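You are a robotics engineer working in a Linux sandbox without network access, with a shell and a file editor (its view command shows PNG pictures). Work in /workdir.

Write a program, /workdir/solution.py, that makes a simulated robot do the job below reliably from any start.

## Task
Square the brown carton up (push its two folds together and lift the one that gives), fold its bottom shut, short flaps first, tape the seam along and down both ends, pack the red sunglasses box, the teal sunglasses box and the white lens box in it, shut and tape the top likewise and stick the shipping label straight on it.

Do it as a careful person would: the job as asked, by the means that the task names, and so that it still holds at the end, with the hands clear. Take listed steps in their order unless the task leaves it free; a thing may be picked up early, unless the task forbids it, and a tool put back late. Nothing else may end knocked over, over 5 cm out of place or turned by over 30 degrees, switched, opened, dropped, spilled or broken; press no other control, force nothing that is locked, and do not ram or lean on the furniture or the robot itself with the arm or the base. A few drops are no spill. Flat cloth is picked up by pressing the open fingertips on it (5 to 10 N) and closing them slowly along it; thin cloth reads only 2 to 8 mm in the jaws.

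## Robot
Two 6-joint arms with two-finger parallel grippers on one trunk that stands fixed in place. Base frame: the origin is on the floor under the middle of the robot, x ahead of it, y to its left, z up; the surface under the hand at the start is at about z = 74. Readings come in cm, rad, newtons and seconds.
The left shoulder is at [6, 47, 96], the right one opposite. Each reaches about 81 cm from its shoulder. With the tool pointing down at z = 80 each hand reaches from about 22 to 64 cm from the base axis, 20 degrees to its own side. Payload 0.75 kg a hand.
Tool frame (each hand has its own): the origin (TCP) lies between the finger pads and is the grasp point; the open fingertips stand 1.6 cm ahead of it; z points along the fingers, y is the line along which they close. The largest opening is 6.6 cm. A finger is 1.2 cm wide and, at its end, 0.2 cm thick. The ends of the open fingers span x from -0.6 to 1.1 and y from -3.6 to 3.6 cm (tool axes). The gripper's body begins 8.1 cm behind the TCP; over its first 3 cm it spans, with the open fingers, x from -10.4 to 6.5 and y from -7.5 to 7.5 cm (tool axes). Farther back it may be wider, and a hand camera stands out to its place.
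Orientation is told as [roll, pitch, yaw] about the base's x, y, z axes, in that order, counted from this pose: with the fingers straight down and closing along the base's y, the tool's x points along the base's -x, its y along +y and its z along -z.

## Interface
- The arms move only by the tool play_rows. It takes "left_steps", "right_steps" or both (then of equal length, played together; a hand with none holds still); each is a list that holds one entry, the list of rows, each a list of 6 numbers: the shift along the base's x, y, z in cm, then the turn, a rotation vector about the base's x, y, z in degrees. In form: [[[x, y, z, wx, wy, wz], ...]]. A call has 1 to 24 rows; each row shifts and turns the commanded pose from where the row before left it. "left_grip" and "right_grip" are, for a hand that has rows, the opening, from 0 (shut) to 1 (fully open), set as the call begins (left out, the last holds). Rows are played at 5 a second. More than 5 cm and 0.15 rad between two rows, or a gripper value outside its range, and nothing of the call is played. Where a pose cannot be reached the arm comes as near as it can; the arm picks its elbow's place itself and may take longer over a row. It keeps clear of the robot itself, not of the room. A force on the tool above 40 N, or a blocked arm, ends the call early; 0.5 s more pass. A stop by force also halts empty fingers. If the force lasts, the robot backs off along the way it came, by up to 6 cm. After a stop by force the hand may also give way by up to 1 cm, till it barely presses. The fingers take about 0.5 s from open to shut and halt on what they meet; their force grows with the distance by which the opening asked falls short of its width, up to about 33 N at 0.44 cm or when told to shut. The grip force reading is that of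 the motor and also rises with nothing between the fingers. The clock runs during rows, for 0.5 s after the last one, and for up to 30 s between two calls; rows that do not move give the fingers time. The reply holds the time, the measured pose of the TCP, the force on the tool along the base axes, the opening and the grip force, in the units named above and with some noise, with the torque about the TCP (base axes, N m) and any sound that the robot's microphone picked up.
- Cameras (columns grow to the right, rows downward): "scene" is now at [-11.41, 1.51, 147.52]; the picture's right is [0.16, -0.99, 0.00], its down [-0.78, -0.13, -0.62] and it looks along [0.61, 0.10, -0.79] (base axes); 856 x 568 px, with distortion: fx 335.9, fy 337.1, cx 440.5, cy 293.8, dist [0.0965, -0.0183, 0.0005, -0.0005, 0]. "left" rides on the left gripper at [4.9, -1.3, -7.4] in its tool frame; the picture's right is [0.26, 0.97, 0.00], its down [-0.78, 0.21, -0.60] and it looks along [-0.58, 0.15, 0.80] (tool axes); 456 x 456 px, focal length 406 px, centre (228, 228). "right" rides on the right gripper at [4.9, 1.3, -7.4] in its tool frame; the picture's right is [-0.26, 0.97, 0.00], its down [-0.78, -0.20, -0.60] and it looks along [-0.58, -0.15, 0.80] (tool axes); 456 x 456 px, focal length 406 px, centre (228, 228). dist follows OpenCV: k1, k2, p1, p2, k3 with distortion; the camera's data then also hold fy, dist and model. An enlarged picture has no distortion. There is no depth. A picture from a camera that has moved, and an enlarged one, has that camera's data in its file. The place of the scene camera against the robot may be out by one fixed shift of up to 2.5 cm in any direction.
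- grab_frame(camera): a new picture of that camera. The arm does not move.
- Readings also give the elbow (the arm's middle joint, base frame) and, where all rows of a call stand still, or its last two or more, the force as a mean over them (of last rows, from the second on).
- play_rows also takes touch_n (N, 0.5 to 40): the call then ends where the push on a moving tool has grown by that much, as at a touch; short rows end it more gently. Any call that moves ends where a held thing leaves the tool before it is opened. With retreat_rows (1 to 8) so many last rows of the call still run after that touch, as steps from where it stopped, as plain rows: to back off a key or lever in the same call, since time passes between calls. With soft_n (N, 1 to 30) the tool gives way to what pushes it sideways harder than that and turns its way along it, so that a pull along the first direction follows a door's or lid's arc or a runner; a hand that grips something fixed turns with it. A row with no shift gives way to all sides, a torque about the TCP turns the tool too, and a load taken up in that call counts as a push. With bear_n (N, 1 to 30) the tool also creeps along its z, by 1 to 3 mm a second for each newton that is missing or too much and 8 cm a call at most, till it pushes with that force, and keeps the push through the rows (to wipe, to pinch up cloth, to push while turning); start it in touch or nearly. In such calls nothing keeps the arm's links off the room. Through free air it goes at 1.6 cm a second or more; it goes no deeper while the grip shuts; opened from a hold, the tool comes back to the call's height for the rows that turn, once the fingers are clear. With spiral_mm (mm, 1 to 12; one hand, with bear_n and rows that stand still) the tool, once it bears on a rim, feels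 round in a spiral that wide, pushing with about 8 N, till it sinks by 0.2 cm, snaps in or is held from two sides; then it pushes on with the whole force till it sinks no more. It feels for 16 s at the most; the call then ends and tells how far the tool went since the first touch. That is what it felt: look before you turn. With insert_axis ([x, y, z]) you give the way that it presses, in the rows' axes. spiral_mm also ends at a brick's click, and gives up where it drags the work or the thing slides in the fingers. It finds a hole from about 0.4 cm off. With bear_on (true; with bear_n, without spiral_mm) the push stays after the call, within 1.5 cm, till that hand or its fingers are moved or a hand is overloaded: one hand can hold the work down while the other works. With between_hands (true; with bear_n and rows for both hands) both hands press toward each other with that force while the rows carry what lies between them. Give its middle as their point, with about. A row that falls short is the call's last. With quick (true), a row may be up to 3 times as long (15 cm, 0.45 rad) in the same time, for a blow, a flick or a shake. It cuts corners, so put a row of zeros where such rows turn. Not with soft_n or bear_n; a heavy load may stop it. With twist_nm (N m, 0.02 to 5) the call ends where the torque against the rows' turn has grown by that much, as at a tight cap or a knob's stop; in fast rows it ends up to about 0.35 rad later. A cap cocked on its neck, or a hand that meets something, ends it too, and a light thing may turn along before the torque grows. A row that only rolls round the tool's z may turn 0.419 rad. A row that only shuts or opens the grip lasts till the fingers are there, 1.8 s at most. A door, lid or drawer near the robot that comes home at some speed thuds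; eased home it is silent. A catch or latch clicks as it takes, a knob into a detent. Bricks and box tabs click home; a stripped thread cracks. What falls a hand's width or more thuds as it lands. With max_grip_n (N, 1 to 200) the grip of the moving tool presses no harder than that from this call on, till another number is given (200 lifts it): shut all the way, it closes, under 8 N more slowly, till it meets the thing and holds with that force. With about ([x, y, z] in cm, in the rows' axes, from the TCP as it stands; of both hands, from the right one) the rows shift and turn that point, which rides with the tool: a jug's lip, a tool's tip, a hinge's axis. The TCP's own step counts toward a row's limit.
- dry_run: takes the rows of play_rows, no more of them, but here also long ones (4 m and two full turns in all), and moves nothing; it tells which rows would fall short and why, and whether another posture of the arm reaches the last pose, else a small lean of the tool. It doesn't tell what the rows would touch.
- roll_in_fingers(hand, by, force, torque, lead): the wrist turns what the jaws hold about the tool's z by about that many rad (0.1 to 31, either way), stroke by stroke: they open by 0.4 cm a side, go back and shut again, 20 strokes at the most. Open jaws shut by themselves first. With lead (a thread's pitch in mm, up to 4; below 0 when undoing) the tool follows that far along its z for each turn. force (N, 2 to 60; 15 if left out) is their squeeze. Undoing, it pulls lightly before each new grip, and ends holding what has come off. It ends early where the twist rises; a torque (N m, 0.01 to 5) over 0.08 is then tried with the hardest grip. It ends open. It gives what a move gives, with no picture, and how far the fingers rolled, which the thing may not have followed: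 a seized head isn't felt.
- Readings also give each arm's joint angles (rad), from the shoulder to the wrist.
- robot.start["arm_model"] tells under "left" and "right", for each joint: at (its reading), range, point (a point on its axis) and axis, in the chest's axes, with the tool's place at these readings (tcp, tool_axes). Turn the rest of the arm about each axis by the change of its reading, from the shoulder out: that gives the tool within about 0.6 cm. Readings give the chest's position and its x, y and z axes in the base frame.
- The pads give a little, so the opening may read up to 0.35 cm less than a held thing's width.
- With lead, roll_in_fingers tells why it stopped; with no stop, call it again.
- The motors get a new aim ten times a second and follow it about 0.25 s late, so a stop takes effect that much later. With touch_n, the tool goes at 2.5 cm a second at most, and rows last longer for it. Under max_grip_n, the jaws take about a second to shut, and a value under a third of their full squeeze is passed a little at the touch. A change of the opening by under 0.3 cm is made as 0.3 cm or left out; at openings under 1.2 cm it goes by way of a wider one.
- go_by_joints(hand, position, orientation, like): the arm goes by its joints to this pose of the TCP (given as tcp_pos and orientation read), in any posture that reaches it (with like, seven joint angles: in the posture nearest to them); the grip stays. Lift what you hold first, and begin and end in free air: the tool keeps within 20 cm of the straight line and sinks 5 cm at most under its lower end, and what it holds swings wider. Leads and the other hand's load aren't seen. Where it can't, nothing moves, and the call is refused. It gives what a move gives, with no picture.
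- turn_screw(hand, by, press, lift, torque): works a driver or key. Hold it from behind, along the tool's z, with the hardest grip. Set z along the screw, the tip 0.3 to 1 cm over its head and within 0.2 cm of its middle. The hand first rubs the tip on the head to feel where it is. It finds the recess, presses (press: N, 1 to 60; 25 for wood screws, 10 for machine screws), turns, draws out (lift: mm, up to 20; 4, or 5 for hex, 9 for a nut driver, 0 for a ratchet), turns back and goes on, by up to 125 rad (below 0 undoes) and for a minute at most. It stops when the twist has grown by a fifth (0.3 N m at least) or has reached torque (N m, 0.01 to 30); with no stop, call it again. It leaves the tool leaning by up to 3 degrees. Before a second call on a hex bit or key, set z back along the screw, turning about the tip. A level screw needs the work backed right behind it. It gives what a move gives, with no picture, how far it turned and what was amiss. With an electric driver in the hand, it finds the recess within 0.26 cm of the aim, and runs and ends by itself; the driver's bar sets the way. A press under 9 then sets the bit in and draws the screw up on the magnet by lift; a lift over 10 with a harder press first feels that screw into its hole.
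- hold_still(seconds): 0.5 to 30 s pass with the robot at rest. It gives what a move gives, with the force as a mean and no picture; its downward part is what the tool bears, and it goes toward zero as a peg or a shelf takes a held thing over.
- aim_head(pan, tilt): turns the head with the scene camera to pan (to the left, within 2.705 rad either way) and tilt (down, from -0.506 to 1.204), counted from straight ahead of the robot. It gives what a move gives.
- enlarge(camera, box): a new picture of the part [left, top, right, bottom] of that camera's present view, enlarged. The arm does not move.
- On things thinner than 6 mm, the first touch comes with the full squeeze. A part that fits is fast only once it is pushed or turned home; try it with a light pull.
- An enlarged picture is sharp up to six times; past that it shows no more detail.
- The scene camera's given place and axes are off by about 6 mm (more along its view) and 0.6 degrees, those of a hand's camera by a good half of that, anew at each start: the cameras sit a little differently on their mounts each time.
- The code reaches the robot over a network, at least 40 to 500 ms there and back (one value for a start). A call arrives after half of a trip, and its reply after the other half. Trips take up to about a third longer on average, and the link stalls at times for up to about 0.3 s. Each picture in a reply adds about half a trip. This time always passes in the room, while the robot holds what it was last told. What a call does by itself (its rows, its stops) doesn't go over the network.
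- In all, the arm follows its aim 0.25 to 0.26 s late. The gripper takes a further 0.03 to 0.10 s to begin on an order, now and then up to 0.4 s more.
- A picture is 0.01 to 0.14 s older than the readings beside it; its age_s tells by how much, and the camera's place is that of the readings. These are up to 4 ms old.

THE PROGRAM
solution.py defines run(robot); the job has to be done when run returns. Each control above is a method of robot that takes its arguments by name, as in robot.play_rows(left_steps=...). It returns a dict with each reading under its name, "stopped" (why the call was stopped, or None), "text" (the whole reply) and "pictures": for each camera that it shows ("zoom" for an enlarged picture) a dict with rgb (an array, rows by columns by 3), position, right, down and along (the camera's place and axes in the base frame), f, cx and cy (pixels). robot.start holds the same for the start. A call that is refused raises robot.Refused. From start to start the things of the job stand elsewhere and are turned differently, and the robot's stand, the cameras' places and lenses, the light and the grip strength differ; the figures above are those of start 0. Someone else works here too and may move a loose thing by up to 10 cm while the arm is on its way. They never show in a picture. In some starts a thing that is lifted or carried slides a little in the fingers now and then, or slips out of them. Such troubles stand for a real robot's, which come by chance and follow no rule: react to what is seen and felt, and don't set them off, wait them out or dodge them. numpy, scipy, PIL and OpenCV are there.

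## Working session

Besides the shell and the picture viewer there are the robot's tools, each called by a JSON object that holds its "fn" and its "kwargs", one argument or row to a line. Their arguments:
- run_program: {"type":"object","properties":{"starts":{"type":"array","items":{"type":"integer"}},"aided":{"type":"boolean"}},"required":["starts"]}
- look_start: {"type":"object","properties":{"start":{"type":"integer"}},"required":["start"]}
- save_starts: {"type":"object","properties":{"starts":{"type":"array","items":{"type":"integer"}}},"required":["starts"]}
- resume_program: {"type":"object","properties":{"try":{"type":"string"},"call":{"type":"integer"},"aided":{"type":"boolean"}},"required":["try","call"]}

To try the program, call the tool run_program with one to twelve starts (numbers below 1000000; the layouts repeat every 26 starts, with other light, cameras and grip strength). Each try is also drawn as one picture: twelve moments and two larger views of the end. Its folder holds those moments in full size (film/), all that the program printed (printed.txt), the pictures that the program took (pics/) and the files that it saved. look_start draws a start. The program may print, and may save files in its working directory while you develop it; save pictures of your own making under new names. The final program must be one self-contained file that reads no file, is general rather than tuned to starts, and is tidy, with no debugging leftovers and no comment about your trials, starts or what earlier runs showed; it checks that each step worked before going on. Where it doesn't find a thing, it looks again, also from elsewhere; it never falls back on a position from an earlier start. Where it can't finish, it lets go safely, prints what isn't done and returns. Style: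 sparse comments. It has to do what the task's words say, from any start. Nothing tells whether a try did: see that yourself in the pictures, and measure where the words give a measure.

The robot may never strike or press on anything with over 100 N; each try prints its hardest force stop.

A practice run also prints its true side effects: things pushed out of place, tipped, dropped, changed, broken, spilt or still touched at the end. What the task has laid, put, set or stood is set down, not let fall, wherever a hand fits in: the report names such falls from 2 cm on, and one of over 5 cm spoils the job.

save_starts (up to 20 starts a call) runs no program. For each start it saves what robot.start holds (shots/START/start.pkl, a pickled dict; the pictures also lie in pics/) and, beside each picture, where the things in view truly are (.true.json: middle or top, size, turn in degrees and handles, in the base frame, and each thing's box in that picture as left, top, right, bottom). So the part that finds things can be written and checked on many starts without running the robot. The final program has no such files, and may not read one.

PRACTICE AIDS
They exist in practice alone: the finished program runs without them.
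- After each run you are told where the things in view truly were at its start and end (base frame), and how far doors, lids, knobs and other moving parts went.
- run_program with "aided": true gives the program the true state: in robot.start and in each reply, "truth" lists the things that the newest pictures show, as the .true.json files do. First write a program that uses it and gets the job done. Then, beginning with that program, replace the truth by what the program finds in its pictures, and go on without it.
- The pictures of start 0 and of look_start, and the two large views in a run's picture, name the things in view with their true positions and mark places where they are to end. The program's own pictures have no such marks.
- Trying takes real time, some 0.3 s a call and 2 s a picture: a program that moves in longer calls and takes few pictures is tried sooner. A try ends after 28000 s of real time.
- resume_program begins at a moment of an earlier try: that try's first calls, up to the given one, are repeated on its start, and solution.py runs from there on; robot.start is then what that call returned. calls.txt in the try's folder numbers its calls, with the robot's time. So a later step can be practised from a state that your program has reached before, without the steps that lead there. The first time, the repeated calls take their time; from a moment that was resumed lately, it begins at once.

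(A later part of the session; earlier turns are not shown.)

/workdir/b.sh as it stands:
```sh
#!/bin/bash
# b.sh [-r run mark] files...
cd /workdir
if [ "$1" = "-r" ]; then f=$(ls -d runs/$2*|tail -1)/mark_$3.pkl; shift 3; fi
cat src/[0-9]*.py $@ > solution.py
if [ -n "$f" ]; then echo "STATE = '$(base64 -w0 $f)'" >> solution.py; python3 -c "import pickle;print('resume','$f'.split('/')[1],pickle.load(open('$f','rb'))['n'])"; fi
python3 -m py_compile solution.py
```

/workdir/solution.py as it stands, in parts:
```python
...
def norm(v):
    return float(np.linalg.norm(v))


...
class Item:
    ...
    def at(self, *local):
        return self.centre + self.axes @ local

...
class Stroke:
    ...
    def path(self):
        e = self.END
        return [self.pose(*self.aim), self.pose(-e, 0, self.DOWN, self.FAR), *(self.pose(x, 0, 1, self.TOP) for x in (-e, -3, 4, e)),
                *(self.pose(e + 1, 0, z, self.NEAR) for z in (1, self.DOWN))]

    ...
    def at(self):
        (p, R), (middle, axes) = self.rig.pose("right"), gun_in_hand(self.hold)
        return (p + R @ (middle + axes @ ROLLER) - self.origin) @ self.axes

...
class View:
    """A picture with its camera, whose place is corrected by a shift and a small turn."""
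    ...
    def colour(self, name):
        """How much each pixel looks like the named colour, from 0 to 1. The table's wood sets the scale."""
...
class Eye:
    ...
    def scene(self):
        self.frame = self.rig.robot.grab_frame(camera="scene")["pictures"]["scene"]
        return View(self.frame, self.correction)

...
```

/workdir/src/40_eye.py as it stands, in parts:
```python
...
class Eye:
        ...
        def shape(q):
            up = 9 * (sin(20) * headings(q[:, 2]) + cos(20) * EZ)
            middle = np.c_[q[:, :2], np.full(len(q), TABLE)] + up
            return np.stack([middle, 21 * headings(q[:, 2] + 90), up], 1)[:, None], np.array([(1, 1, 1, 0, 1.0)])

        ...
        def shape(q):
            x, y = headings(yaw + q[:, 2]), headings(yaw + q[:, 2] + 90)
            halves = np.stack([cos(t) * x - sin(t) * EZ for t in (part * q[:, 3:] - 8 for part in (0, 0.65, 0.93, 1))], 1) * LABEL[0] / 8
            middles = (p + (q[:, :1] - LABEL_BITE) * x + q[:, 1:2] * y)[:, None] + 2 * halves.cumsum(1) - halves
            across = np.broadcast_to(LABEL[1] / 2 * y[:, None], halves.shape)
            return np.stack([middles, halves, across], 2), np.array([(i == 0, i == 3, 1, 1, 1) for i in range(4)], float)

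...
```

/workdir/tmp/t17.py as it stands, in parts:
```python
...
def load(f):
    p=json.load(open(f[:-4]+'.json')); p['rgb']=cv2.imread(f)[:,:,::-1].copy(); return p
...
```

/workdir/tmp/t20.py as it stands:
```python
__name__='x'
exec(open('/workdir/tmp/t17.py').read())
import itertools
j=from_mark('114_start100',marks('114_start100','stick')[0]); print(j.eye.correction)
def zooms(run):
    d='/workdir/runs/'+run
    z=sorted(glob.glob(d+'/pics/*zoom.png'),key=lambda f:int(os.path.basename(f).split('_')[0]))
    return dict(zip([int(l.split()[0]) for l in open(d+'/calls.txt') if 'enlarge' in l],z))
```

View /workdir/tmp/v1.png

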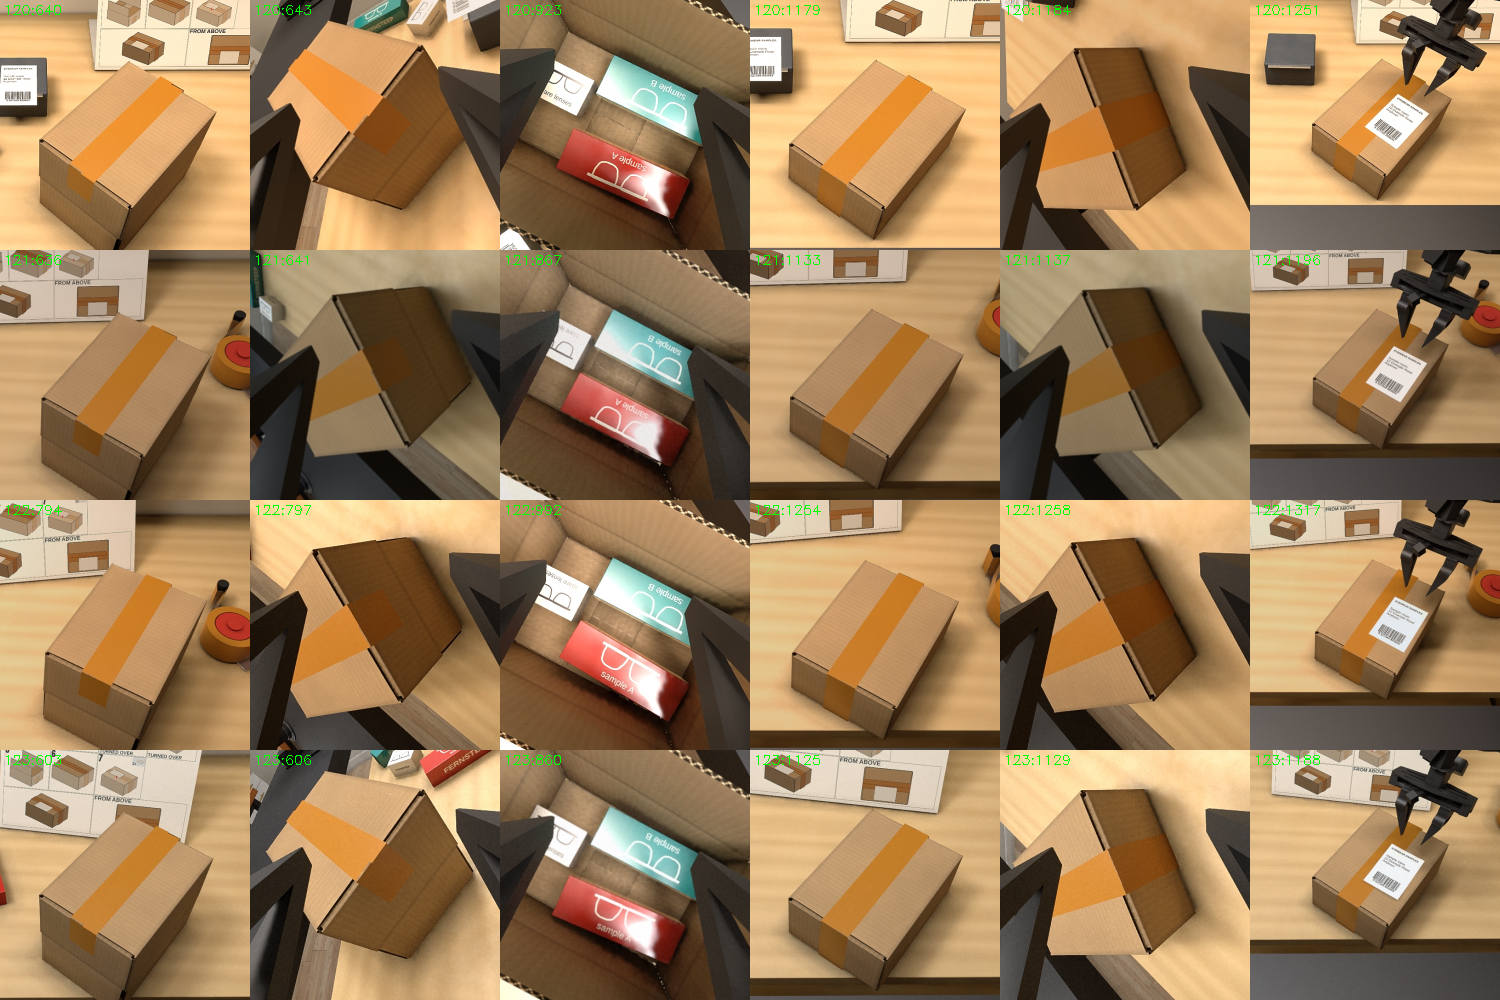

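View /workdir/tmp/v2.png

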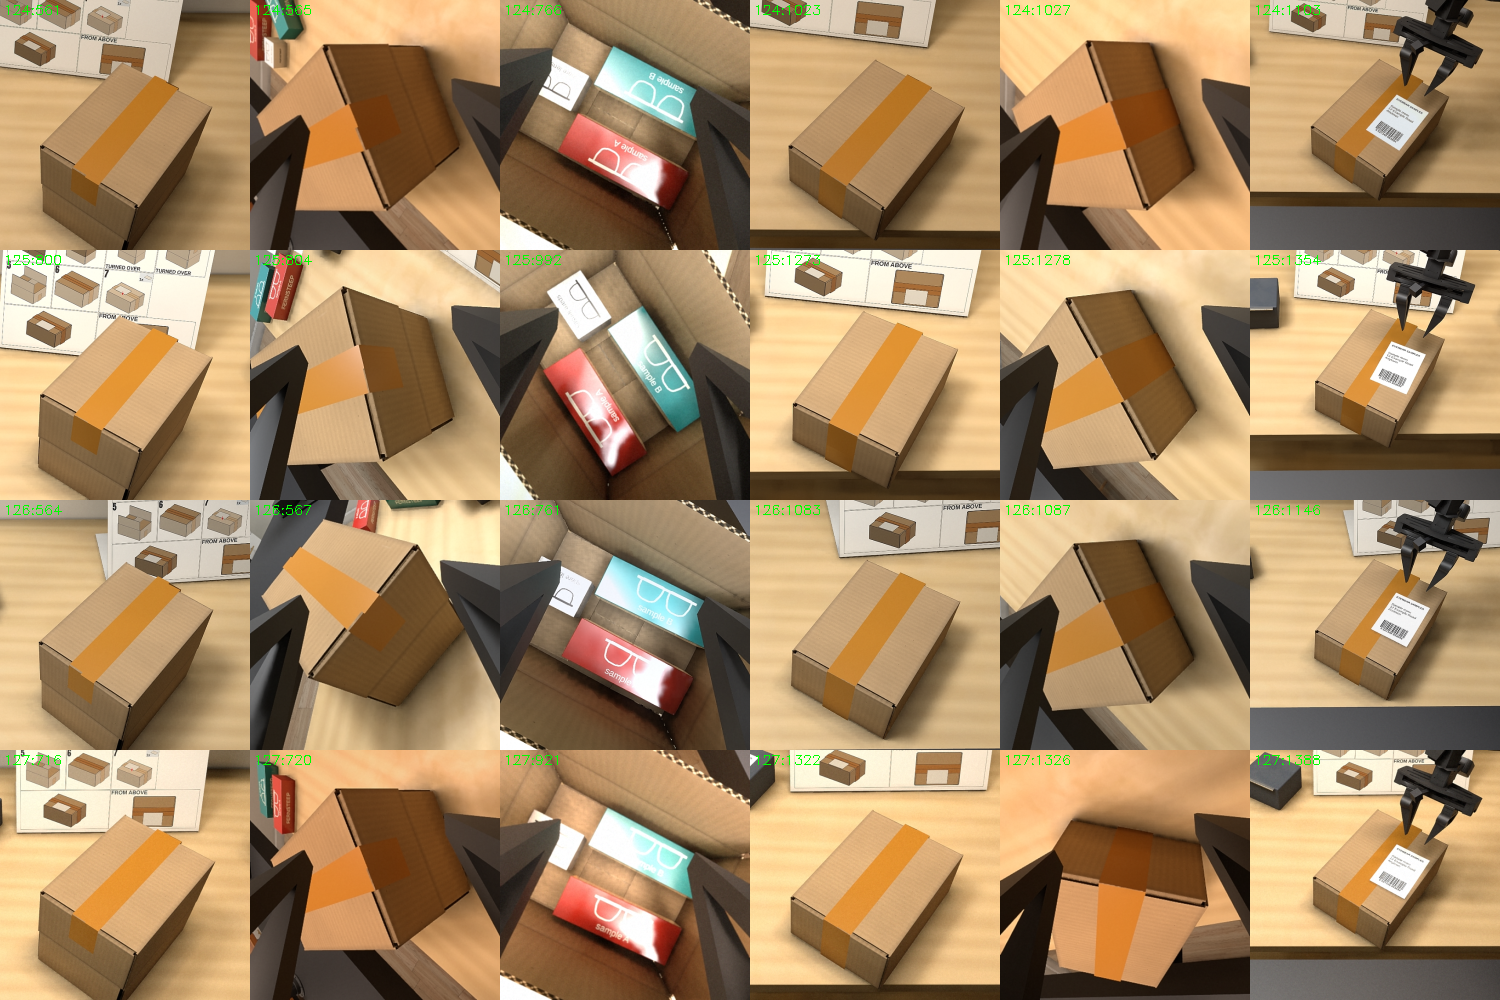

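View /workdir/tmp/v3.png

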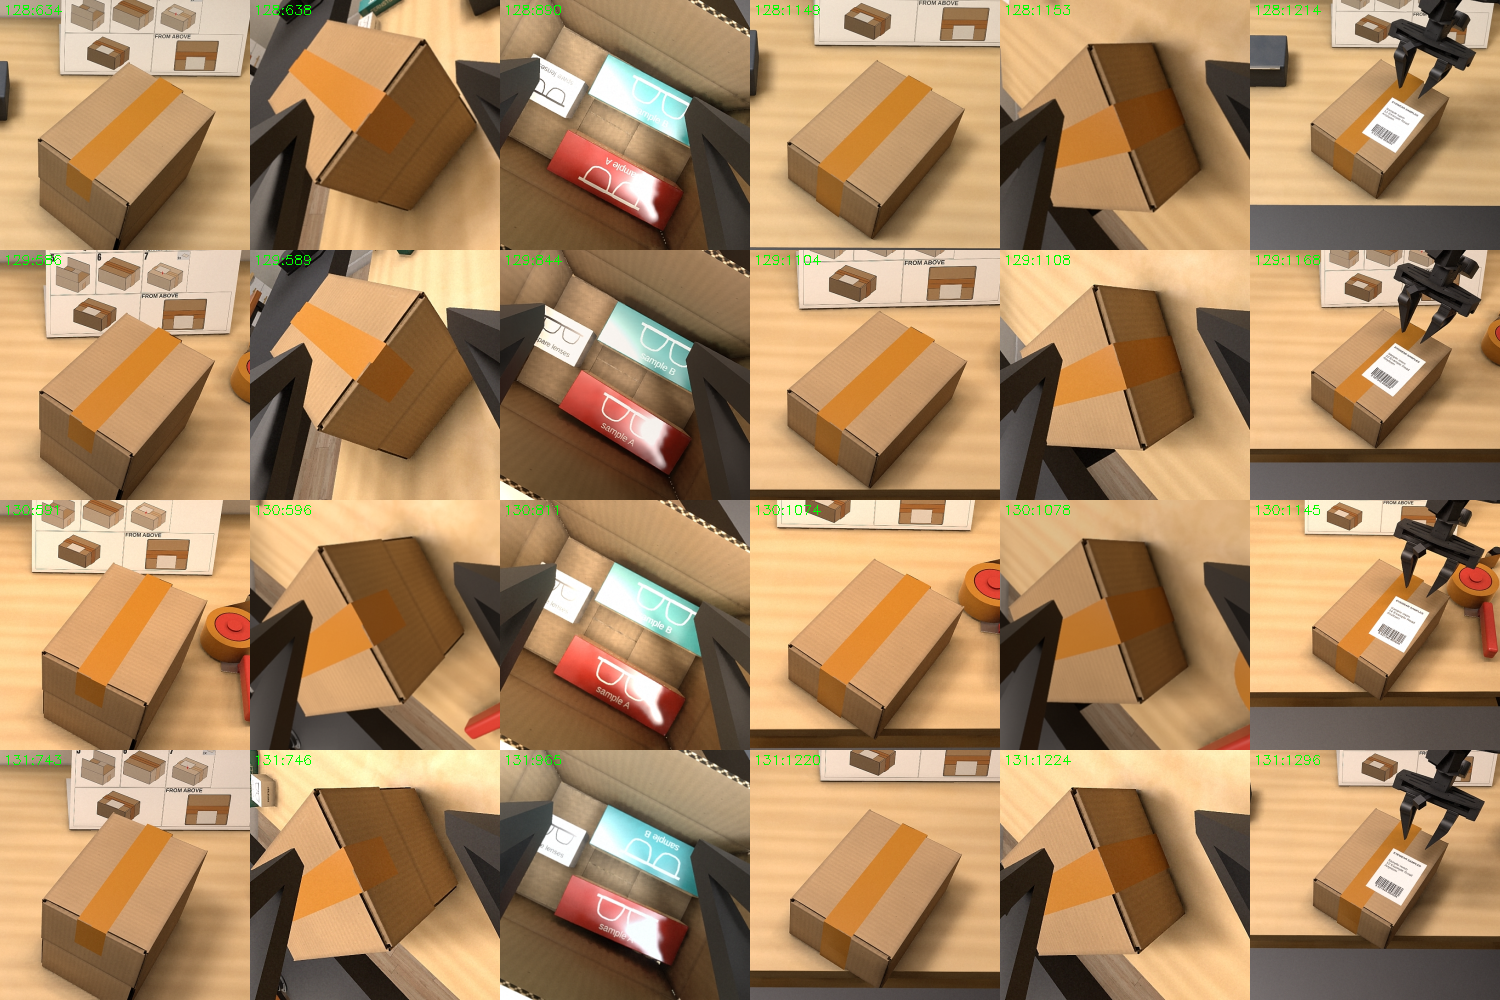

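```bash
cd /workdir && cat > tmp/ver2.py <<'EOF'
import sys,glob,os,cv2,numpy as np
run=sys.argv[1]; ims=[]
for s in sys.argv[3:]:
    F=sorted(glob.glob('runs/%s_start%s/film/*.png'%(run,s)))
    a,b=cv2.imread(F[1]),cv2.imread(F[-1]); h,w=a.shape[:2]
    m=((a.astype(int)+b)//2).astype(np.uint8)[int(.2*h):int(.74*h),int(.2*w):int(.98*w)]
    m=cv2.resize(m,(520,240),interpolation=cv2.INTER_AREA); cv2.putText(m,s,(3,14),0,0.5,(0,255,0),1); ims.append(m)
ims+=[0*ims[0]]*(-len(ims)%3)
cv2.imwrite(sys.argv[2],np.vstack([np.hstack(ims[i:i+3]) for i in range(0,len(ims),3)]))
EOF
python3 tmp/ver2.py 121 tmp/v1.png 120 121 122 123 124 125 126 127 128 129 130 131; for s in 122 123 130; do echo == $s; grep -n -i "stop\|block\|force\|left the" runs/121_start$s/calls.txt | cut -c1-170 | head; done; sed -n 700,703p runs/121_start130/calls.txt | cut -c1-300; sed -n '/    def pack/,/^    def [a-z_]*(self.*$/p' src/50_job.py | head -5; grep -n "    def " src/50_job.py | sed -n 14,60p
```

```text
== 122
== 123
== 130
700 1369.4 s play_rows
701 1370.4 s play_rows
702 1370.5 s grab_frame
703 1371.3 s enlarge
    def packing_places(self):
        """Where the left hand reaches into the carton, the best first."""
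        for far, ahead, yaw in ((55.5, 0, -60), (57.5, 0, -45), (57.5, 0, -80), (55.5, 4, -60), (57.5, 4, -45), (59.5, 0, -45), (59.5, 0, -60), (59.5, 4, -45)):
            x = max(33, self.near + 11) + ahead
            yield Carton(vec(x, 47 - np.sqrt(far ** 2 - (x - 6) ** 2), ON_BOTTOM), heading(yaw))
118:    def find_gun(self):
131:    def find_label(self):
135:    def find_boxes(self, names=tuple(BOXES)):
139:        def finder(view):
149:    def reach_down(self, side, pose, height):
158:    def take(self, name, side, grasp):
181:    def set_down(self, side, pose):
190:    def handy(self, name, item, room=1.2, place=None):
196:    def hidden(self, item, place):
201:    def give_way(self, name, keep_clear):
209:    def other_places(self, keep_clear):
215:    def spare_places(self, name, zones, reach):
227:    def draw_near(self, name):
253:    def park(self, name, zones):
293:    def sink(self, height, near_enough, slant, aside):
305:    def pack(self, name, lane):
343:    def flat_spot(self):
360:    def work_zone(self):
364:    def make_room(self, goal):
381:    def shift_flat(self, goal):
386:        def options(side):
403:    def open_up(self):
420:        def lifting(t):
435:        def lag():
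438:        def span():
441:        def gaping():
481:    def stand_up(self, goals):
492:            def held(t, dip, rise=0.0):
533:    def ends(self, kind, K=None):
539:    def pair(self, options, blocks, gap):
554:    def square(self, goal):
560:        def stage(t, corner, lift):
570:        def options(side):
599:    def fold(self):
604:        def options(side):
610:                def pose(t, gap=gap, back=0.0, R=R, q=q):
626:    def tuck(self, end):
631:        def options(side):
653:    def pinches(self, side, m):
668:    def wedges(self, m):
676:    def bend_long(self, which, wedged):
712:    def press_long(self):
717:        def options(side):
```

View /workdir/tmp/v1.png

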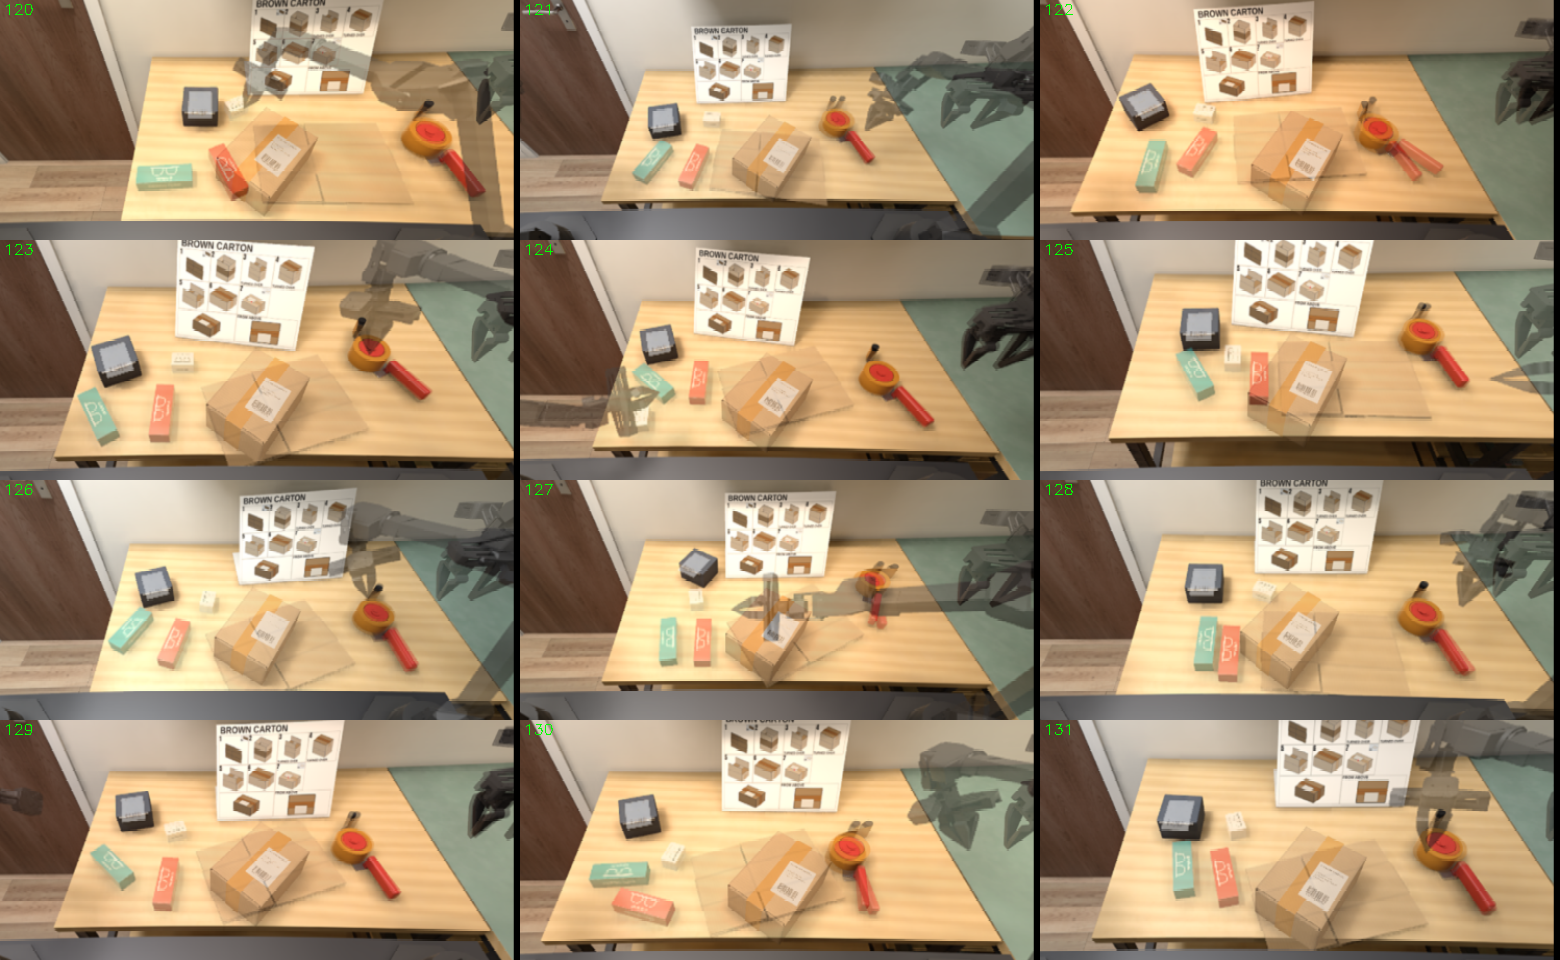

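```bash
cd /workdir && sed -n '149,189p;293,342p' src/50_job.py; cat tmp/pn.py
```

```text
    def reach_down(self, side, pose, height):
        """Lowers the open hand onto a thing; if it meets something on the way it goes back up."""
        rig = self.rig
        rig.move({side: shifted(pose, height * EZ)}, speed=6)
        rig.settle(side, pose[0] + height * EZ)
        rig.touch(side, (pose[0][2] + 0.5 - rig.pose(side)[0][2]) * EZ, 9)
        note("reach", rig.pose(side)[0] - pose[0])
        return rig.pose(side)[0][2] < pose[0][2] + 1.1

    def take(self, name, side, grasp):
        """Takes a box and lifts it. If a finger lands on its top, the hand tries a little to either side."""
        rig, item = self.rig, self.items[name]
        self.enter(side, [item.held(grasp, lift) for lift in (7, 0)], OPEN)
        for dodge in (0, 0.6, -0.6, 1.2, -1.2):
            pose = shifted(item.held(grasp), dodge * level(item.held(grasp)[1][:, 1], 0))
            down = self.reach_down(side, pose, 4.5 if dodge else 5.5)
            if dodge == 0 and self.eye.box_moved(name, item):
                break
            if down:
                rig.grip(side, 0, max_grip_n=10)
                rig.grip(side, 0)
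                note("gap", name, rig.gap(side))
                if 3.3 < rig.gap(side) < item.size[1] + 1.4:
                    rig.load[side], self.source[side] = self.items.pop(name).balls(grasp), pose
                    rig.nudge(side, 8 * EZ, speed=10)
                    return
                rig.grip(side, OPEN)
                break
            rig.nudge(side, 3 * EZ, speed=6)
        rig.nudge(side, 8 * EZ, speed=6)
        raise Trouble("the %s box isn't where it was" % name)

    def set_down(self, side, pose):
        """Lowers what the hand holds until it is borne, and lets go."""
        rig = self.rig
        rig.move({side: shifted(pose, 1.8 * EZ)}, speed=5)
        rig.touch(side, (pose[0][2] - 1.5 - rig.pose(side)[0][2]) * EZ)
        note("set down", rig.pose(side)[0] - pose[0])
        rig.grip(side, OPEN)
        rig.load[side] = NO_LOAD

    def sink(self, height, near_enough, slant, aside):
        """Feels down to a height with the left hand. If it lands on an edge it tries to either side."""
        rig = self.rig
        for dodge in (0, 1, -2):
            if dodge:
                rig.nudge("left", 2 * EZ + dodge * aside)
            rig.touch("left", (height - rig.pose("left")[0][2]) * EZ + slant * (dodge == 0), 9)
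            note("sink", dodge, rig.pose("left")[0][2] - height)
            if rig.pose("left")[0][2] < height + near_enough:
                return True
        return False

    def pack(self, name, lane):
        """Lays a long box beside a long wall (lane 1 or -1) at the left end, or the short one (lane 0) at the right end.

        The hand only fits the middle of the carton, so the long boxes go in tilted."""
        K, rig, item = self.carton, self.rig, self.items[name]
        a = K.a * (1 if K.a[1] < 0 else -1)
        way, side = (-a, lane * np.cross(EZ, a)) if lane else (a, np.cross(EZ, a))
        tilt, half = 21 * abs(lane), item.size / 2
        floor = level(K.middle, TABLE + 2 * K.BOARD + half[2] * cos(tilt) + half[1] * sin(tilt)) + 10.9 * sin(tilt) * side
        far, low = K.LONG - half[0], 1.5 if lane else 5.5
        stations = [(2 if lane else 0, 20.5), (far - 2, low), (far + 0.5, low), (far + 0.5, 0)]
        inner = K.blocks() + [block(level(K.middle - 4 * a, TABLE), K.axes, (16, 17, 10))] * (lane == 0)
        options = []
        for (cost, grasp), flip in product(item.grasps(), (0, 180)):
            A = turn(np.cross(side, EZ), tilt) @ turn(EZ, azimuth(a) + flip)
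            inside = [(floor + d * way + z * EZ + A @ grasp[0], A @ grasp[1]) for d, z in stations]
            room = min(clearance(arm_balls("left", *pose, OPEN), inner) for pose in between([shifted(pose, -0.5 * way) for pose in inside]))
            if room > -0.8 and merit("left", [item.held(grasp, 7), item.held(grasp)], self.around(name), OPEN, floor=0.3) > 0.3:
                options.append((cost / 2 - 3 * min(room, 0.8), inside, grasp))
        path, grasp = self.plan("left", options, self.around(name, "carton"), OPEN)
        self.take(name, "left", grasp)
        self.enter("left", path)
        self.lowered.add(name)
        slant = level(path[1][0] - path[0][0], 0) * 8 / (stations[0][1] - low)
        rig.move({"left": shifted(path[1], 8 * EZ - slant)}, speed=6)
        if not self.sink(path[1][0][2] + 0.6, 1.5, slant, -side):
            raise Trouble("the hand doesn't get into the carton")
        rig.settle("left", path[1][0])
        rig.nudge("left", 2.5 * way, speed=3)
        self.eye.show("inside")
        self.sink(path[3][0][2] - 1.5, 2.8, 0.8 * way, 1.2 * side)
        note("set down", (rig.pose("left")[0] - path[3][0]) @ np.c_[way, side, EZ])
        rig.grip("left", OPEN)
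        rig.load["left"] = NO_LOAD
        rig.move({"left": [shifted(rig.aim["left"], 6 * EZ), shifted(path[0], 1 * EZ)]}, speed=8)

    # ------------------------------------------------------------ the flat carton

"""pn.py cols width run kind:from:to ... -> montage of pictures by their file number"""
import sys,glob,os,cv2,numpy as np
cols,W=int(sys.argv[1]),int(sys.argv[2]); ims=[]
for a in sys.argv[3:]:
    run,kind,lo,hi=a.split(':'); run=run[:3]+'_start'+run[4:]
    n=lambda f:int(os.path.basename(f).split('_')[0])
    for f in sorted(glob.glob('/workdir/runs/%s/pics/*%s.png'%(run,kind)),key=n):
        if int(lo)<=n(f)<=int(hi):
            im=cv2.imread(f); H=W*3//4; s=min(W/im.shape[1],H/im.shape[0]); im=cv2.resize(im,None,fx=s,fy=s,interpolation=cv2.INTER_AREA)
            o=np.zeros((H,W,3),np.uint8); o[:im.shape[0],:im.shape[1]]=im[:H,:W]; cv2.putText(o,run[9:]+' '+os.path.basename(f)[:-4],(3,14),0,0.5,(0,255,255)); ims.append(o)
print(len(ims)); ims+=[0*ims[0]]*(-len(ims)%cols); cv2.imwrite('/workdir/tmp/'+os.environ.get('O','m')+'.png',np.vstack([np.hstack(ims[i:i+cols]) for i in range(0,len(ims),cols)]))
```

```bash
cd /workdir && cat > tmp/t31.py <<'EOF'
exec(open('/workdir/tmp/t20.py').read())
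np.set_printoptions(precision=1)
ims=[]
for s in range(120,132):
    d='runs/121_start%d/pics/'%s
    S=sorted(glob.glob(d+'*scene.png'),key=lambda f:int(os.path.basename(f).split('_')[0]))
    out=[]
    S=[f for f in S if int(os.path.basename(f).split('_')[0])>60]
    for f in (S[0],S[-1]):
        v=View(load(f),j.eye.correction*0)
        xs,ys=np.arange(20,75,0.2),np.arange(-90,-30,0.2)
        P=np.stack(np.meshgrid(xs,ys,[78.5],indexing='ij'),-1)[:,:,0]
        red=v.at(v.colour('red'),P)>0.5; q=P[red][:,:2]
        w,e=np.linalg.eigh(np.cov(q.T)); a=e[:,1]*np.sign(e[0,1]); out.append(np.r_[q.mean(0),np.degrees(np.arctan2(a[1],a[0]))])
    print(s,out[0],out[1],'moved %.1f cm, turned %.0f'%(norm((out[1]-out[0])[:2]),out[1][2]-out[0][2]))
EOF
./b.sh dev/log.py; python3 tmp/t31.py; cp /tmp/solution_121.py solution.py; python3 tmp/pn.py 6 260 121.123::729:806 121.130::734:784; O=n python3 tmp/pn.py 6 260 121.122:zoom:520:680
```

```text
[ 0.5 -0.1  0.5 -0.1 -0.1  0.4]
120 [ 38.2 -69.4   9.2] [ 39.2 -69.3   5.7] moved 1.0 cm, turned -3
121 [ 47.3 -46.8  12. ] [ 47.2 -46.   20.8] moved 0.8 cm, turned 9
122 [ 42.6 -43.7  19.9] [ 42.3 -47.2  40.5] moved 3.5 cm, turned 21
123 [ 49.2 -54.4  27.4] [ 49.1 -54.   25.4] moved 0.4 cm, turned -2
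124 [ 40.  -55.   20.7] [ 39.5 -54.7  20. ] moved 0.5 cm, turned -1
125 [ 54.4 -56.8   9.3] [ 54.6 -56.1  11.8] moved 0.7 cm, turned 2
126 [ 39.7 -57.5   6. ] [ 38.8 -56.7   5.8] moved 1.2 cm, turned -0
127 [ 54.6 -53.3  -6.2] [ 56.6 -54.4 -19.4] moved 2.4 cm, turned -13
128 [ 39.1 -55.8  11.2] [ 39.7 -55.    8. ] moved 1.0 cm, turned -3
129 [ 44.1 -49.8  11.9] [ 44.  -49.7  15.7] moved 0.2 cm, turned 4
130 [ 40.8 -37.2   6.8] [ 42.6 -37.7  -4.1] moved 1.8 cm, turned -11
131 [ 41.  -54.9   8.1] [ 41.7 -54.5  11.5] moved 0.8 cm, turned 3
26
27
```

View /workdir/tmp/m.png

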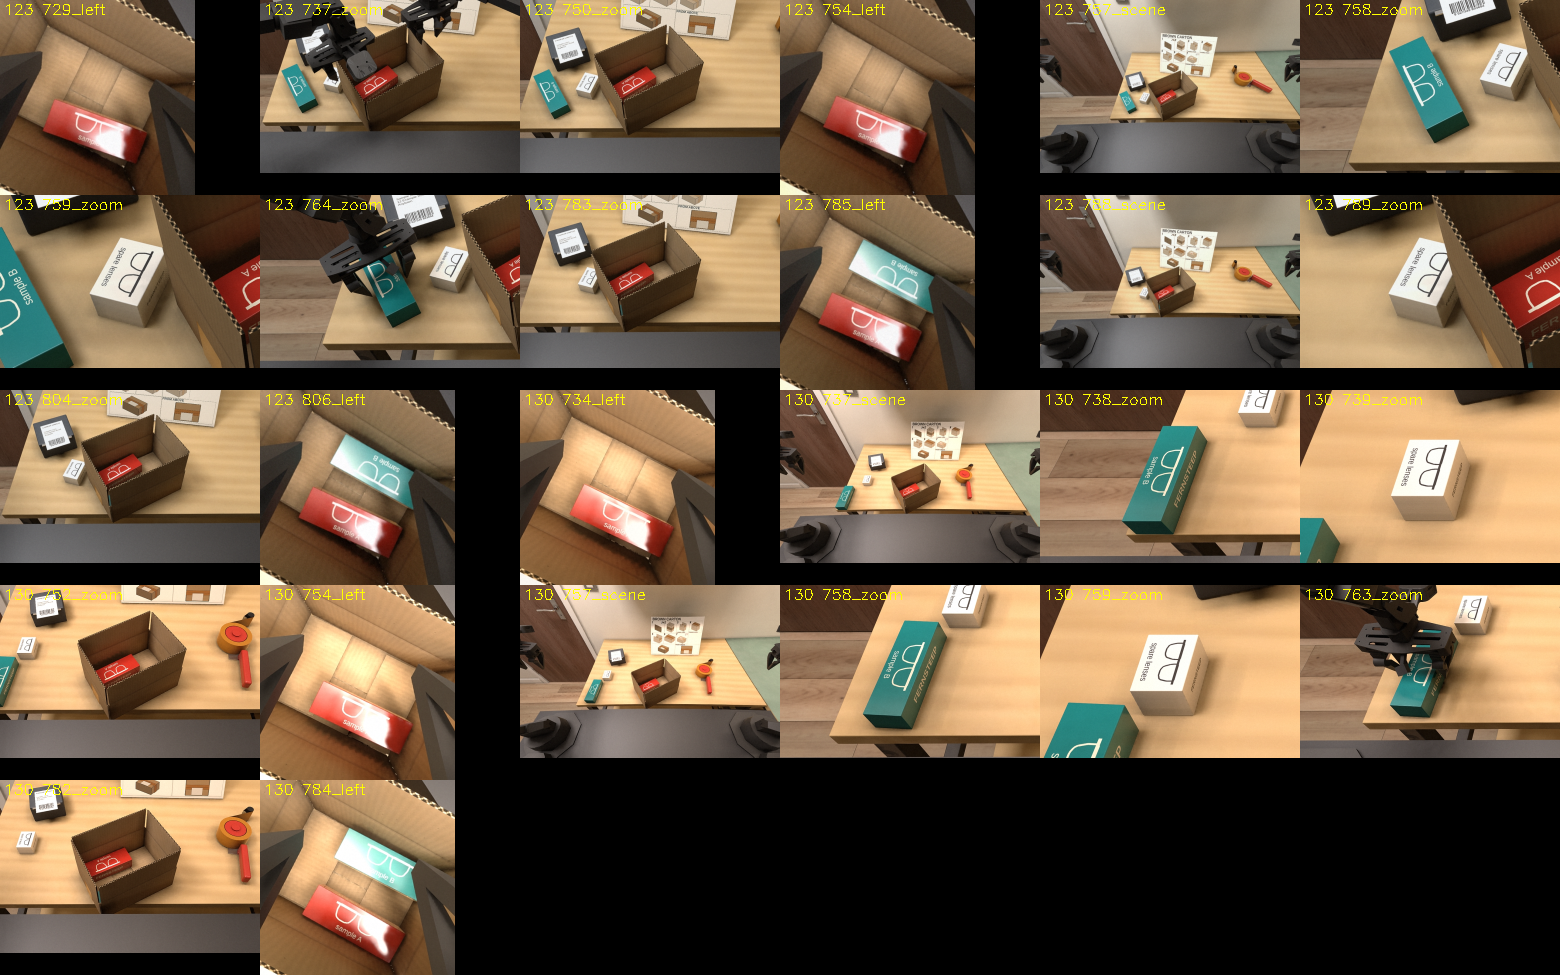

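View /workdir/tmp/n.png

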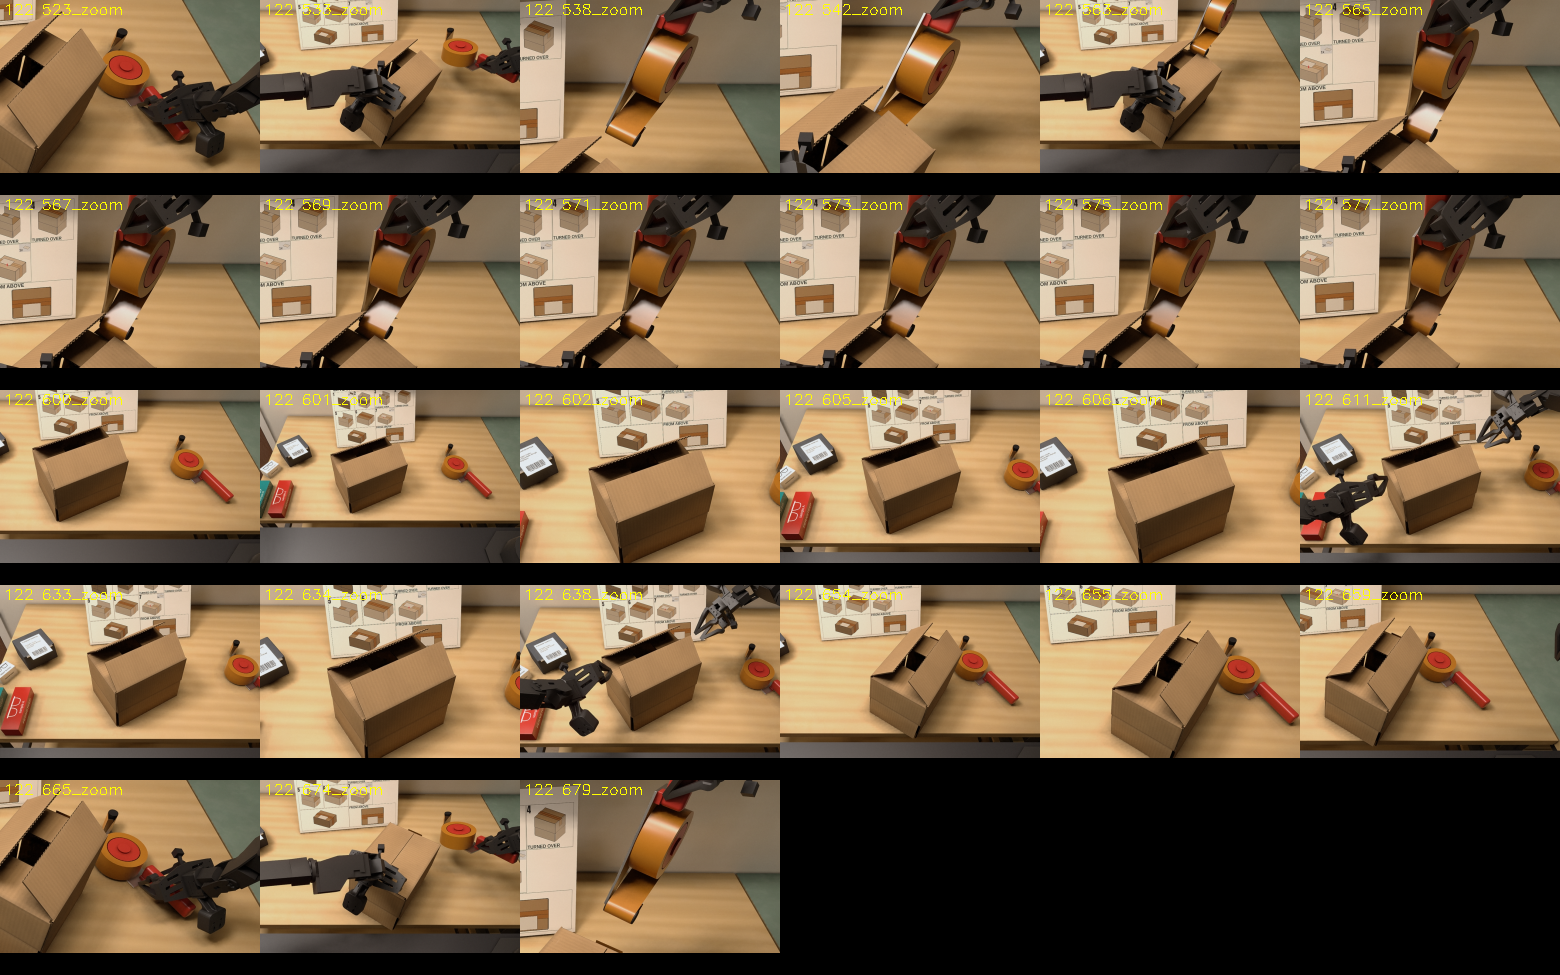

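```bash
cd /workdir && sed -n '/^class Match/,/^class GunMatch/p' src/30_sight.py; sed -n '/^def carton_panels/,/^def /p' src/30_sight.py; sed -n '/    def arms/,/    def /p' src/40_eye.py; sed -n '/^class Carton/,/def blocks/p' src/20_things.py; sed -n '/^class Stroke/,/def pose/p' src/20_things.py; python3 tmp/pn.py 3 520 121.122:zoom:517:533 121.122:zoom:674:674
```

```text
class Match:
    """Fits shapes made of rectangles to the edges and the colour in a view."""
    ALONG = np.linspace(-0.84, 0.84, 6)
    SPOTS = np.vstack([np.c_[np.full(6, k), t] for t in [ALONG] for k in (-1, 1)] + [np.c_[t, np.full(6, k)] for t in [ALONG] for k in (-1, 1)]
                      + [list(product((-0.7, 0, 0.7), repeat=2))])

    def __init__(self, view, near, colour, weight, hidden, before=()):
        middle, _, half = STAND[0]
        self.view, self.cm = view, view.pixels_per_cm(near)
        self.before = np.reshape([(middle + half * EZ, half * EX, half * EY), *before], (1, -1, 3, 3))
        self.open = ~hidden
        self.colour = weight * (2 * view.colour(colour) - 1)
        sharp = view.edges(1.4 * self.cm)
        self.levels = []
        for reach in (1.0, 0.45, 0.14):
            disc = cv2.getStructuringElement(cv2.MORPH_ELLIPSE, (2 * int(0.7 * reach * self.cm) + 1,) * 2)
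            self.levels.append(np.array([blur(cv2.dilate(e, disc), 0.6 * reach * self.cm) for e in sharp]))

    def score(self, shape, q, level):
        """For each row of q: the length of edge that is found, less what is missing, plus the area in the right colour; and the share found."""
        panels, weights = shape(q)
        view, n = self.view, len(q)
        points = panels[:, :, None, 0] + self.SPOTS @ panels[:, :, 1:]
        frames = np.concatenate([panels, np.repeat(self.before, n, 0)], 1) - [view.origin, 0 * EZ, 0 * EZ]
        duals = np.linalg.inv(frames + 1e-4 * np.eye(3)).transpose(0, 2, 3, 1).reshape(n, 3, -1)
        depth, u, v = np.split((points.reshape(n, -1, 3) - view.origin).astype(np.float32) @ duals.astype(np.float32), 3, axis=2)
        behind = ((depth > 1.009) & (np.maximum(np.abs(u), np.abs(v)) < depth)).any(2).reshape(points.shape[:3])
        rows, columns, inside = view.index(points)
        seen = inside & ~behind & self.open[rows, columns]
        sides = (view.project(panels[:, :, :1] + panels[:, :, 1:]) - view.project(panels[:, :, :1] - panels[:, :, 1:])) / self.cm
        area = np.abs(sides[..., 0, 0] * sides[..., 1, 1] - sides[..., 0, 1] * sides[..., 1, 0])
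        sides = sides[:, :, [1, 1, 0, 0]]
        lengths = np.linalg.norm(sides, axis=3)
        lengths *= weights[:, :4] * (0.5 + 0.5 * ramp(area / (lengths.max(2) + 1e-6), 0, 0.9))[..., None]
        bins = np.rint(np.arctan2(sides[..., 1], sides[..., 0]) * 12 / np.pi).astype(int) % 12
        share = np.repeat(lengths / 6, 6, 2) * seen[..., :24]
        found = (self.levels[level][np.repeat(bins, 6, 2), rows[..., :24], columns[..., :24]] * share).sum((1, 2))
        coloured = ((self.colour[rows[..., 24:], columns[..., 24:]] * seen[..., 24:]).mean(2) * area) @ weights[:, 4]
        return found - 0.25 * share.sum((1, 2)) + coloured, found / (share.sum((1, 2)) + 1)

    def search(self, shape, guess, spread, samples=2500):
        """The best row near the guess, its score and the share of its edges that was found. Flaps don't shut by themselves."""
        dice, guess, spread = np.random.default_rng(0), vec(*guess), vec(*spread)
        n, step = len(guess), vec(1, 1, 4, 5, 8, 8, 8, 8)[:len(guess)] * (spread > 0)

        def rate(q, level):
            doubt = np.log1p((((q - guess) / (spread + 1e-9)) ** 2)).sum(1) + np.maximum(q - guess - 12, 0)[:, 4:].sum(1)
            return np.concatenate([self.score(shape, q[i:i + 150], level)[0] for i in range(0, len(q), 150)]) - 1.5 * doubt

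        def improve(q, level, size, count):
            trials = q[:, None] + size * step * dice.normal(size=(len(q), count, n)) * (dice.random((len(q), count, n)) < 0.5)
            trials[:, 0] = q
            return trials[np.arange(len(q)), rate(trials.reshape(-1, n), level).reshape(len(q), -1).argmax(1)]

        def sweep(q, level):
            for i in np.flatnonzero(spread[4:]) + 4:
                trials = np.repeat(q[:, None], 27, 1)
                trials[:, 1:, i] = np.arange(-20, 106, 5)
                q = trials[np.arange(len(q)), rate(trials.reshape(-1, n), level).reshape(len(q), -1).argmax(1)]
            return q

        def best(q, level, count):
            kept = []
            for row in q[np.argsort(-rate(q, level))[:200]]:
                if len(kept) < count and all((np.abs(row - k) > 1.2 * step + 1e-6).any() for k in kept):
                    kept.append(row)
            return np.array(kept)

        q = guess + dice.uniform(-1, 1, (samples, n)) * spread * (np.arange(n) < 4) * np.linspace(0.3, 3, samples)[:, None] ** [1, 1, 0.6, 0.6, 0, 0, 0, 0][:n]
        q = best(q, 0, 8)
        for level, size, count in ((0, 1.2, 8), (0, 0.8, 5), (1, 0.5, 3), (1, 0.35, 2), (2, 0.2, 1), (2, 0.12, 1)):
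            for _ in range(3):
                q = improve(q, level, size, 30)
            q = best(sweep(q, level) if size in (1.2, 0.5) else q, level, count)
        score, share = self.score(shape, q, 2)
        return q[0], score[0], share[0]


def ring(x, y, z, radius, count):
    return [(vec(x, y, z) + radius * heading(t), 3.14 * radius / count * heading(t + 90)) for t in np.linspace(0, 360, count, False)]


class GunMatch(Match):
def carton_panels(q, height, based, sealed):
    """The carton as rectangles (middle and two half sides) for rows q of x, y, yaw, corner and four flap angles.

    It lies on a long wall if height is None. A rectangle's four edges and its colour get weights; shared edges count once."""
    a, corner, K = headings(q[:, 2]), q[:, 3:4], Carton
    up = headings(q[:, 2] - 90) if height is None else np.tile(EZ, (len(q), 1))
    b = cos(corner) * a + sin(corner) * np.cross(up, a)
    middle = np.c_[q[:, :2], np.full(len(q), height or TABLE + K.BOARD)] + (height is None) * K.WIDE * b
    panels, weights = [], []
    for i, (kind, k) in enumerate(FLAPS):
        short = kind == "short"
        u = k * np.cross(up, b) if short else -k * np.cross(up, a)
        wall, half = middle + k * (K.LONG * a if short else K.WIDE * b) - 0.2 * u, (K.WIDE * b if short else K.LONG * a)
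        high, t = K.WALL - short * K.BOARD, q[:, 4 + i:5 + i]
        d = sin(t) * u + cos(t) * up
        panels.append((wall, half, high * up))
        weights.append((short, short, 0.7, 0 if sealed else 0.7, 1))
        if not sealed:
            panels.append((wall + (high + 0.2 * sin(t)) * up + K.FLAP / 2 * d, half, K.FLAP / 2 * d))
            weights.append((0.7, 0.7, 0, 1.3, 1))
        if not based:
            panels.append((wall - (high + K.FLAP / 2) * up, half, K.FLAP / 2 * up))
            weights.append((short, short, 1, 0, 1))
    if sealed:
        panels.append((middle + (K.WALL + 0.3) * up, (K.LONG + 0.2) * a, (K.WIDE + 0.2) * b))
        weights.append((1.3, 1.3, 1.3, 1.3, 1))
    if based:
        panels.append((middle - (K.WALL + 0.2) * up, K.LONG * a, K.WIDE * b))
        weights.append((0, 0, 0, 0, 1))
    return np.transpose(panels, (2, 0, 1, 3)), np.array(weights, float)


def box_panels(q, size, floor, sides=1):
    def arms(self, view):
        balls = np.vstack([self.rig.balls(side, tips=True) for side in SIDES])
        if view.origin[0] > 0:
            return ndimage.binary_dilation(view.colour("black") > 0.7, iterations=3)
        near = ndimage.binary_dilation(view.cover(balls + [0, 0, 0, 1.5]) & (view.colour("black") > 0.5), iterations=3)
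        return view.cover(balls - [0, 0, 0, 1]) | near

    # ------------------------------------------------------------ the scene camera's place

    def fingertips(self, side):
class Carton:
    """The tube of four walls: a runs along the long ones, b along the short ones and up to the flaps in work.

    It is based when the other end is taped shut."""
    LONG, WIDE, WALL, FLAP, BOARD = 12.0, 8.5, 5.1, 8.5, 0.36

    def __init__(self, middle, a, up=EZ, corner=90.0, flaps=None, based=False):
        self.middle, self.a, self.up, self.corner, self.lies = middle, a, up, corner, up[2] < 0.5
        self.based = based if self.lies else middle[2] == ON_BOTTOM
        self.b, self.yaw = turn(up, corner) @ a, azimuth(a)
        self.flaps = flaps or dict.fromkeys(FLAPS, 0.0)

    @classmethod
    def lying(cls, foot, yaw, corner, based=False):
        """On a long wall, whose middle is at foot, with open flaps toward the robot."""
        a = heading(yaw)
        return cls(level(foot, TABLE + cls.BOARD) + cls.WIDE * (cos(corner) * a + sin(corner) * EZ), a, heading(yaw - 90), corner, None, based)

    @property
    def foot(self):
        return level(self.middle - self.WIDE * self.b, TABLE)

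    @property
    def sealed(self):
        return all(angle == 90 for angle in self.flaps.values())

    @property
    def axes(self):
        return np.column_stack([self.a, np.cross(self.up, self.a), self.up])

    @property
    def top(self):
        return self.middle + (self.WALL + self.BOARD) * self.up

    def hinge(self, kind, k):
        """The middle of a flap's crease, the way into the carton from there and half the crease."""
        if kind == "short":
            centre = self.middle + k * self.LONG * self.a + (self.WALL - self.BOARD) * self.up
            return centre, k * np.cross(self.up, self.b), self.WIDE * self.b
        return self.middle + k * self.WIDE * self.b + self.WALL * self.up, -k * np.cross(self.up, self.a), self.LONG * self.a

    def on_flap(self, kind, k, angle, out, along=0.0):
        """A point on the outer face of a flap that is folded in by this angle."""
        H, u, half = self.hinge(kind, k)
        s, c = sin(angle), cos(angle)
        return H + along * unit(half) + out * (s * u + c * self.up) + self.BOARD * (s * self.up - c * u)

    def flap(self, kind, k, angle):
        H, u, half = self.hinge(kind, k)
        d = sin(angle) * u + cos(angle) * self.up
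        axes = np.column_stack([unit(half), d, np.cross(unit(half), d)])
        return block(H + d * self.FLAP / 2, axes, (2 * norm(half), self.FLAP, 0.7))

    def walls(self):
        found = []
        for flap in FLAPS:
            H, u, half = self.hinge(*flap)
            height = 2 * self.WALL + self.FLAP
            found.append(block(H - self.up * height / 2, np.column_stack([unit(half), self.up, u]), (2 * norm(half), height, 0.7)))
        return found

    def blocks(self, *without):
class Stroke:
    """Leads the gun's roller along a seam by sight: x runs along the seam from its middle, y across it and z up.

    The rise is the gun's angle to the table. On the top it stands right over its roller; at the ends it gives in the jaws like a spring."""
    END = Carton.LONG + Carton.BOARD + ROLLER_RADIUS
    FAR, TOP, NEAR, DOWN = 100, 80, 30, -5.8

    def __init__(self, eye, carton):
        self.eye, self.rig = eye, eye.rig
        self.hold, self.aim = GUN_HOLD, vec(-self.END - 3, 0, 5, self.FAR)
        self.lay_on(carton)

    def lay_on(self, carton):
        way = carton.a * np.sign(carton.a @ heading(SEAM))
        self.origin, self.axes = carton.top, np.column_stack([way, np.cross(EZ, way), EZ])

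    def place(self, x, y, z):
        return self.origin + self.axes @ (x, y, z)

    def pose(self, x, y, z, rise, pry=0.0):
4
```

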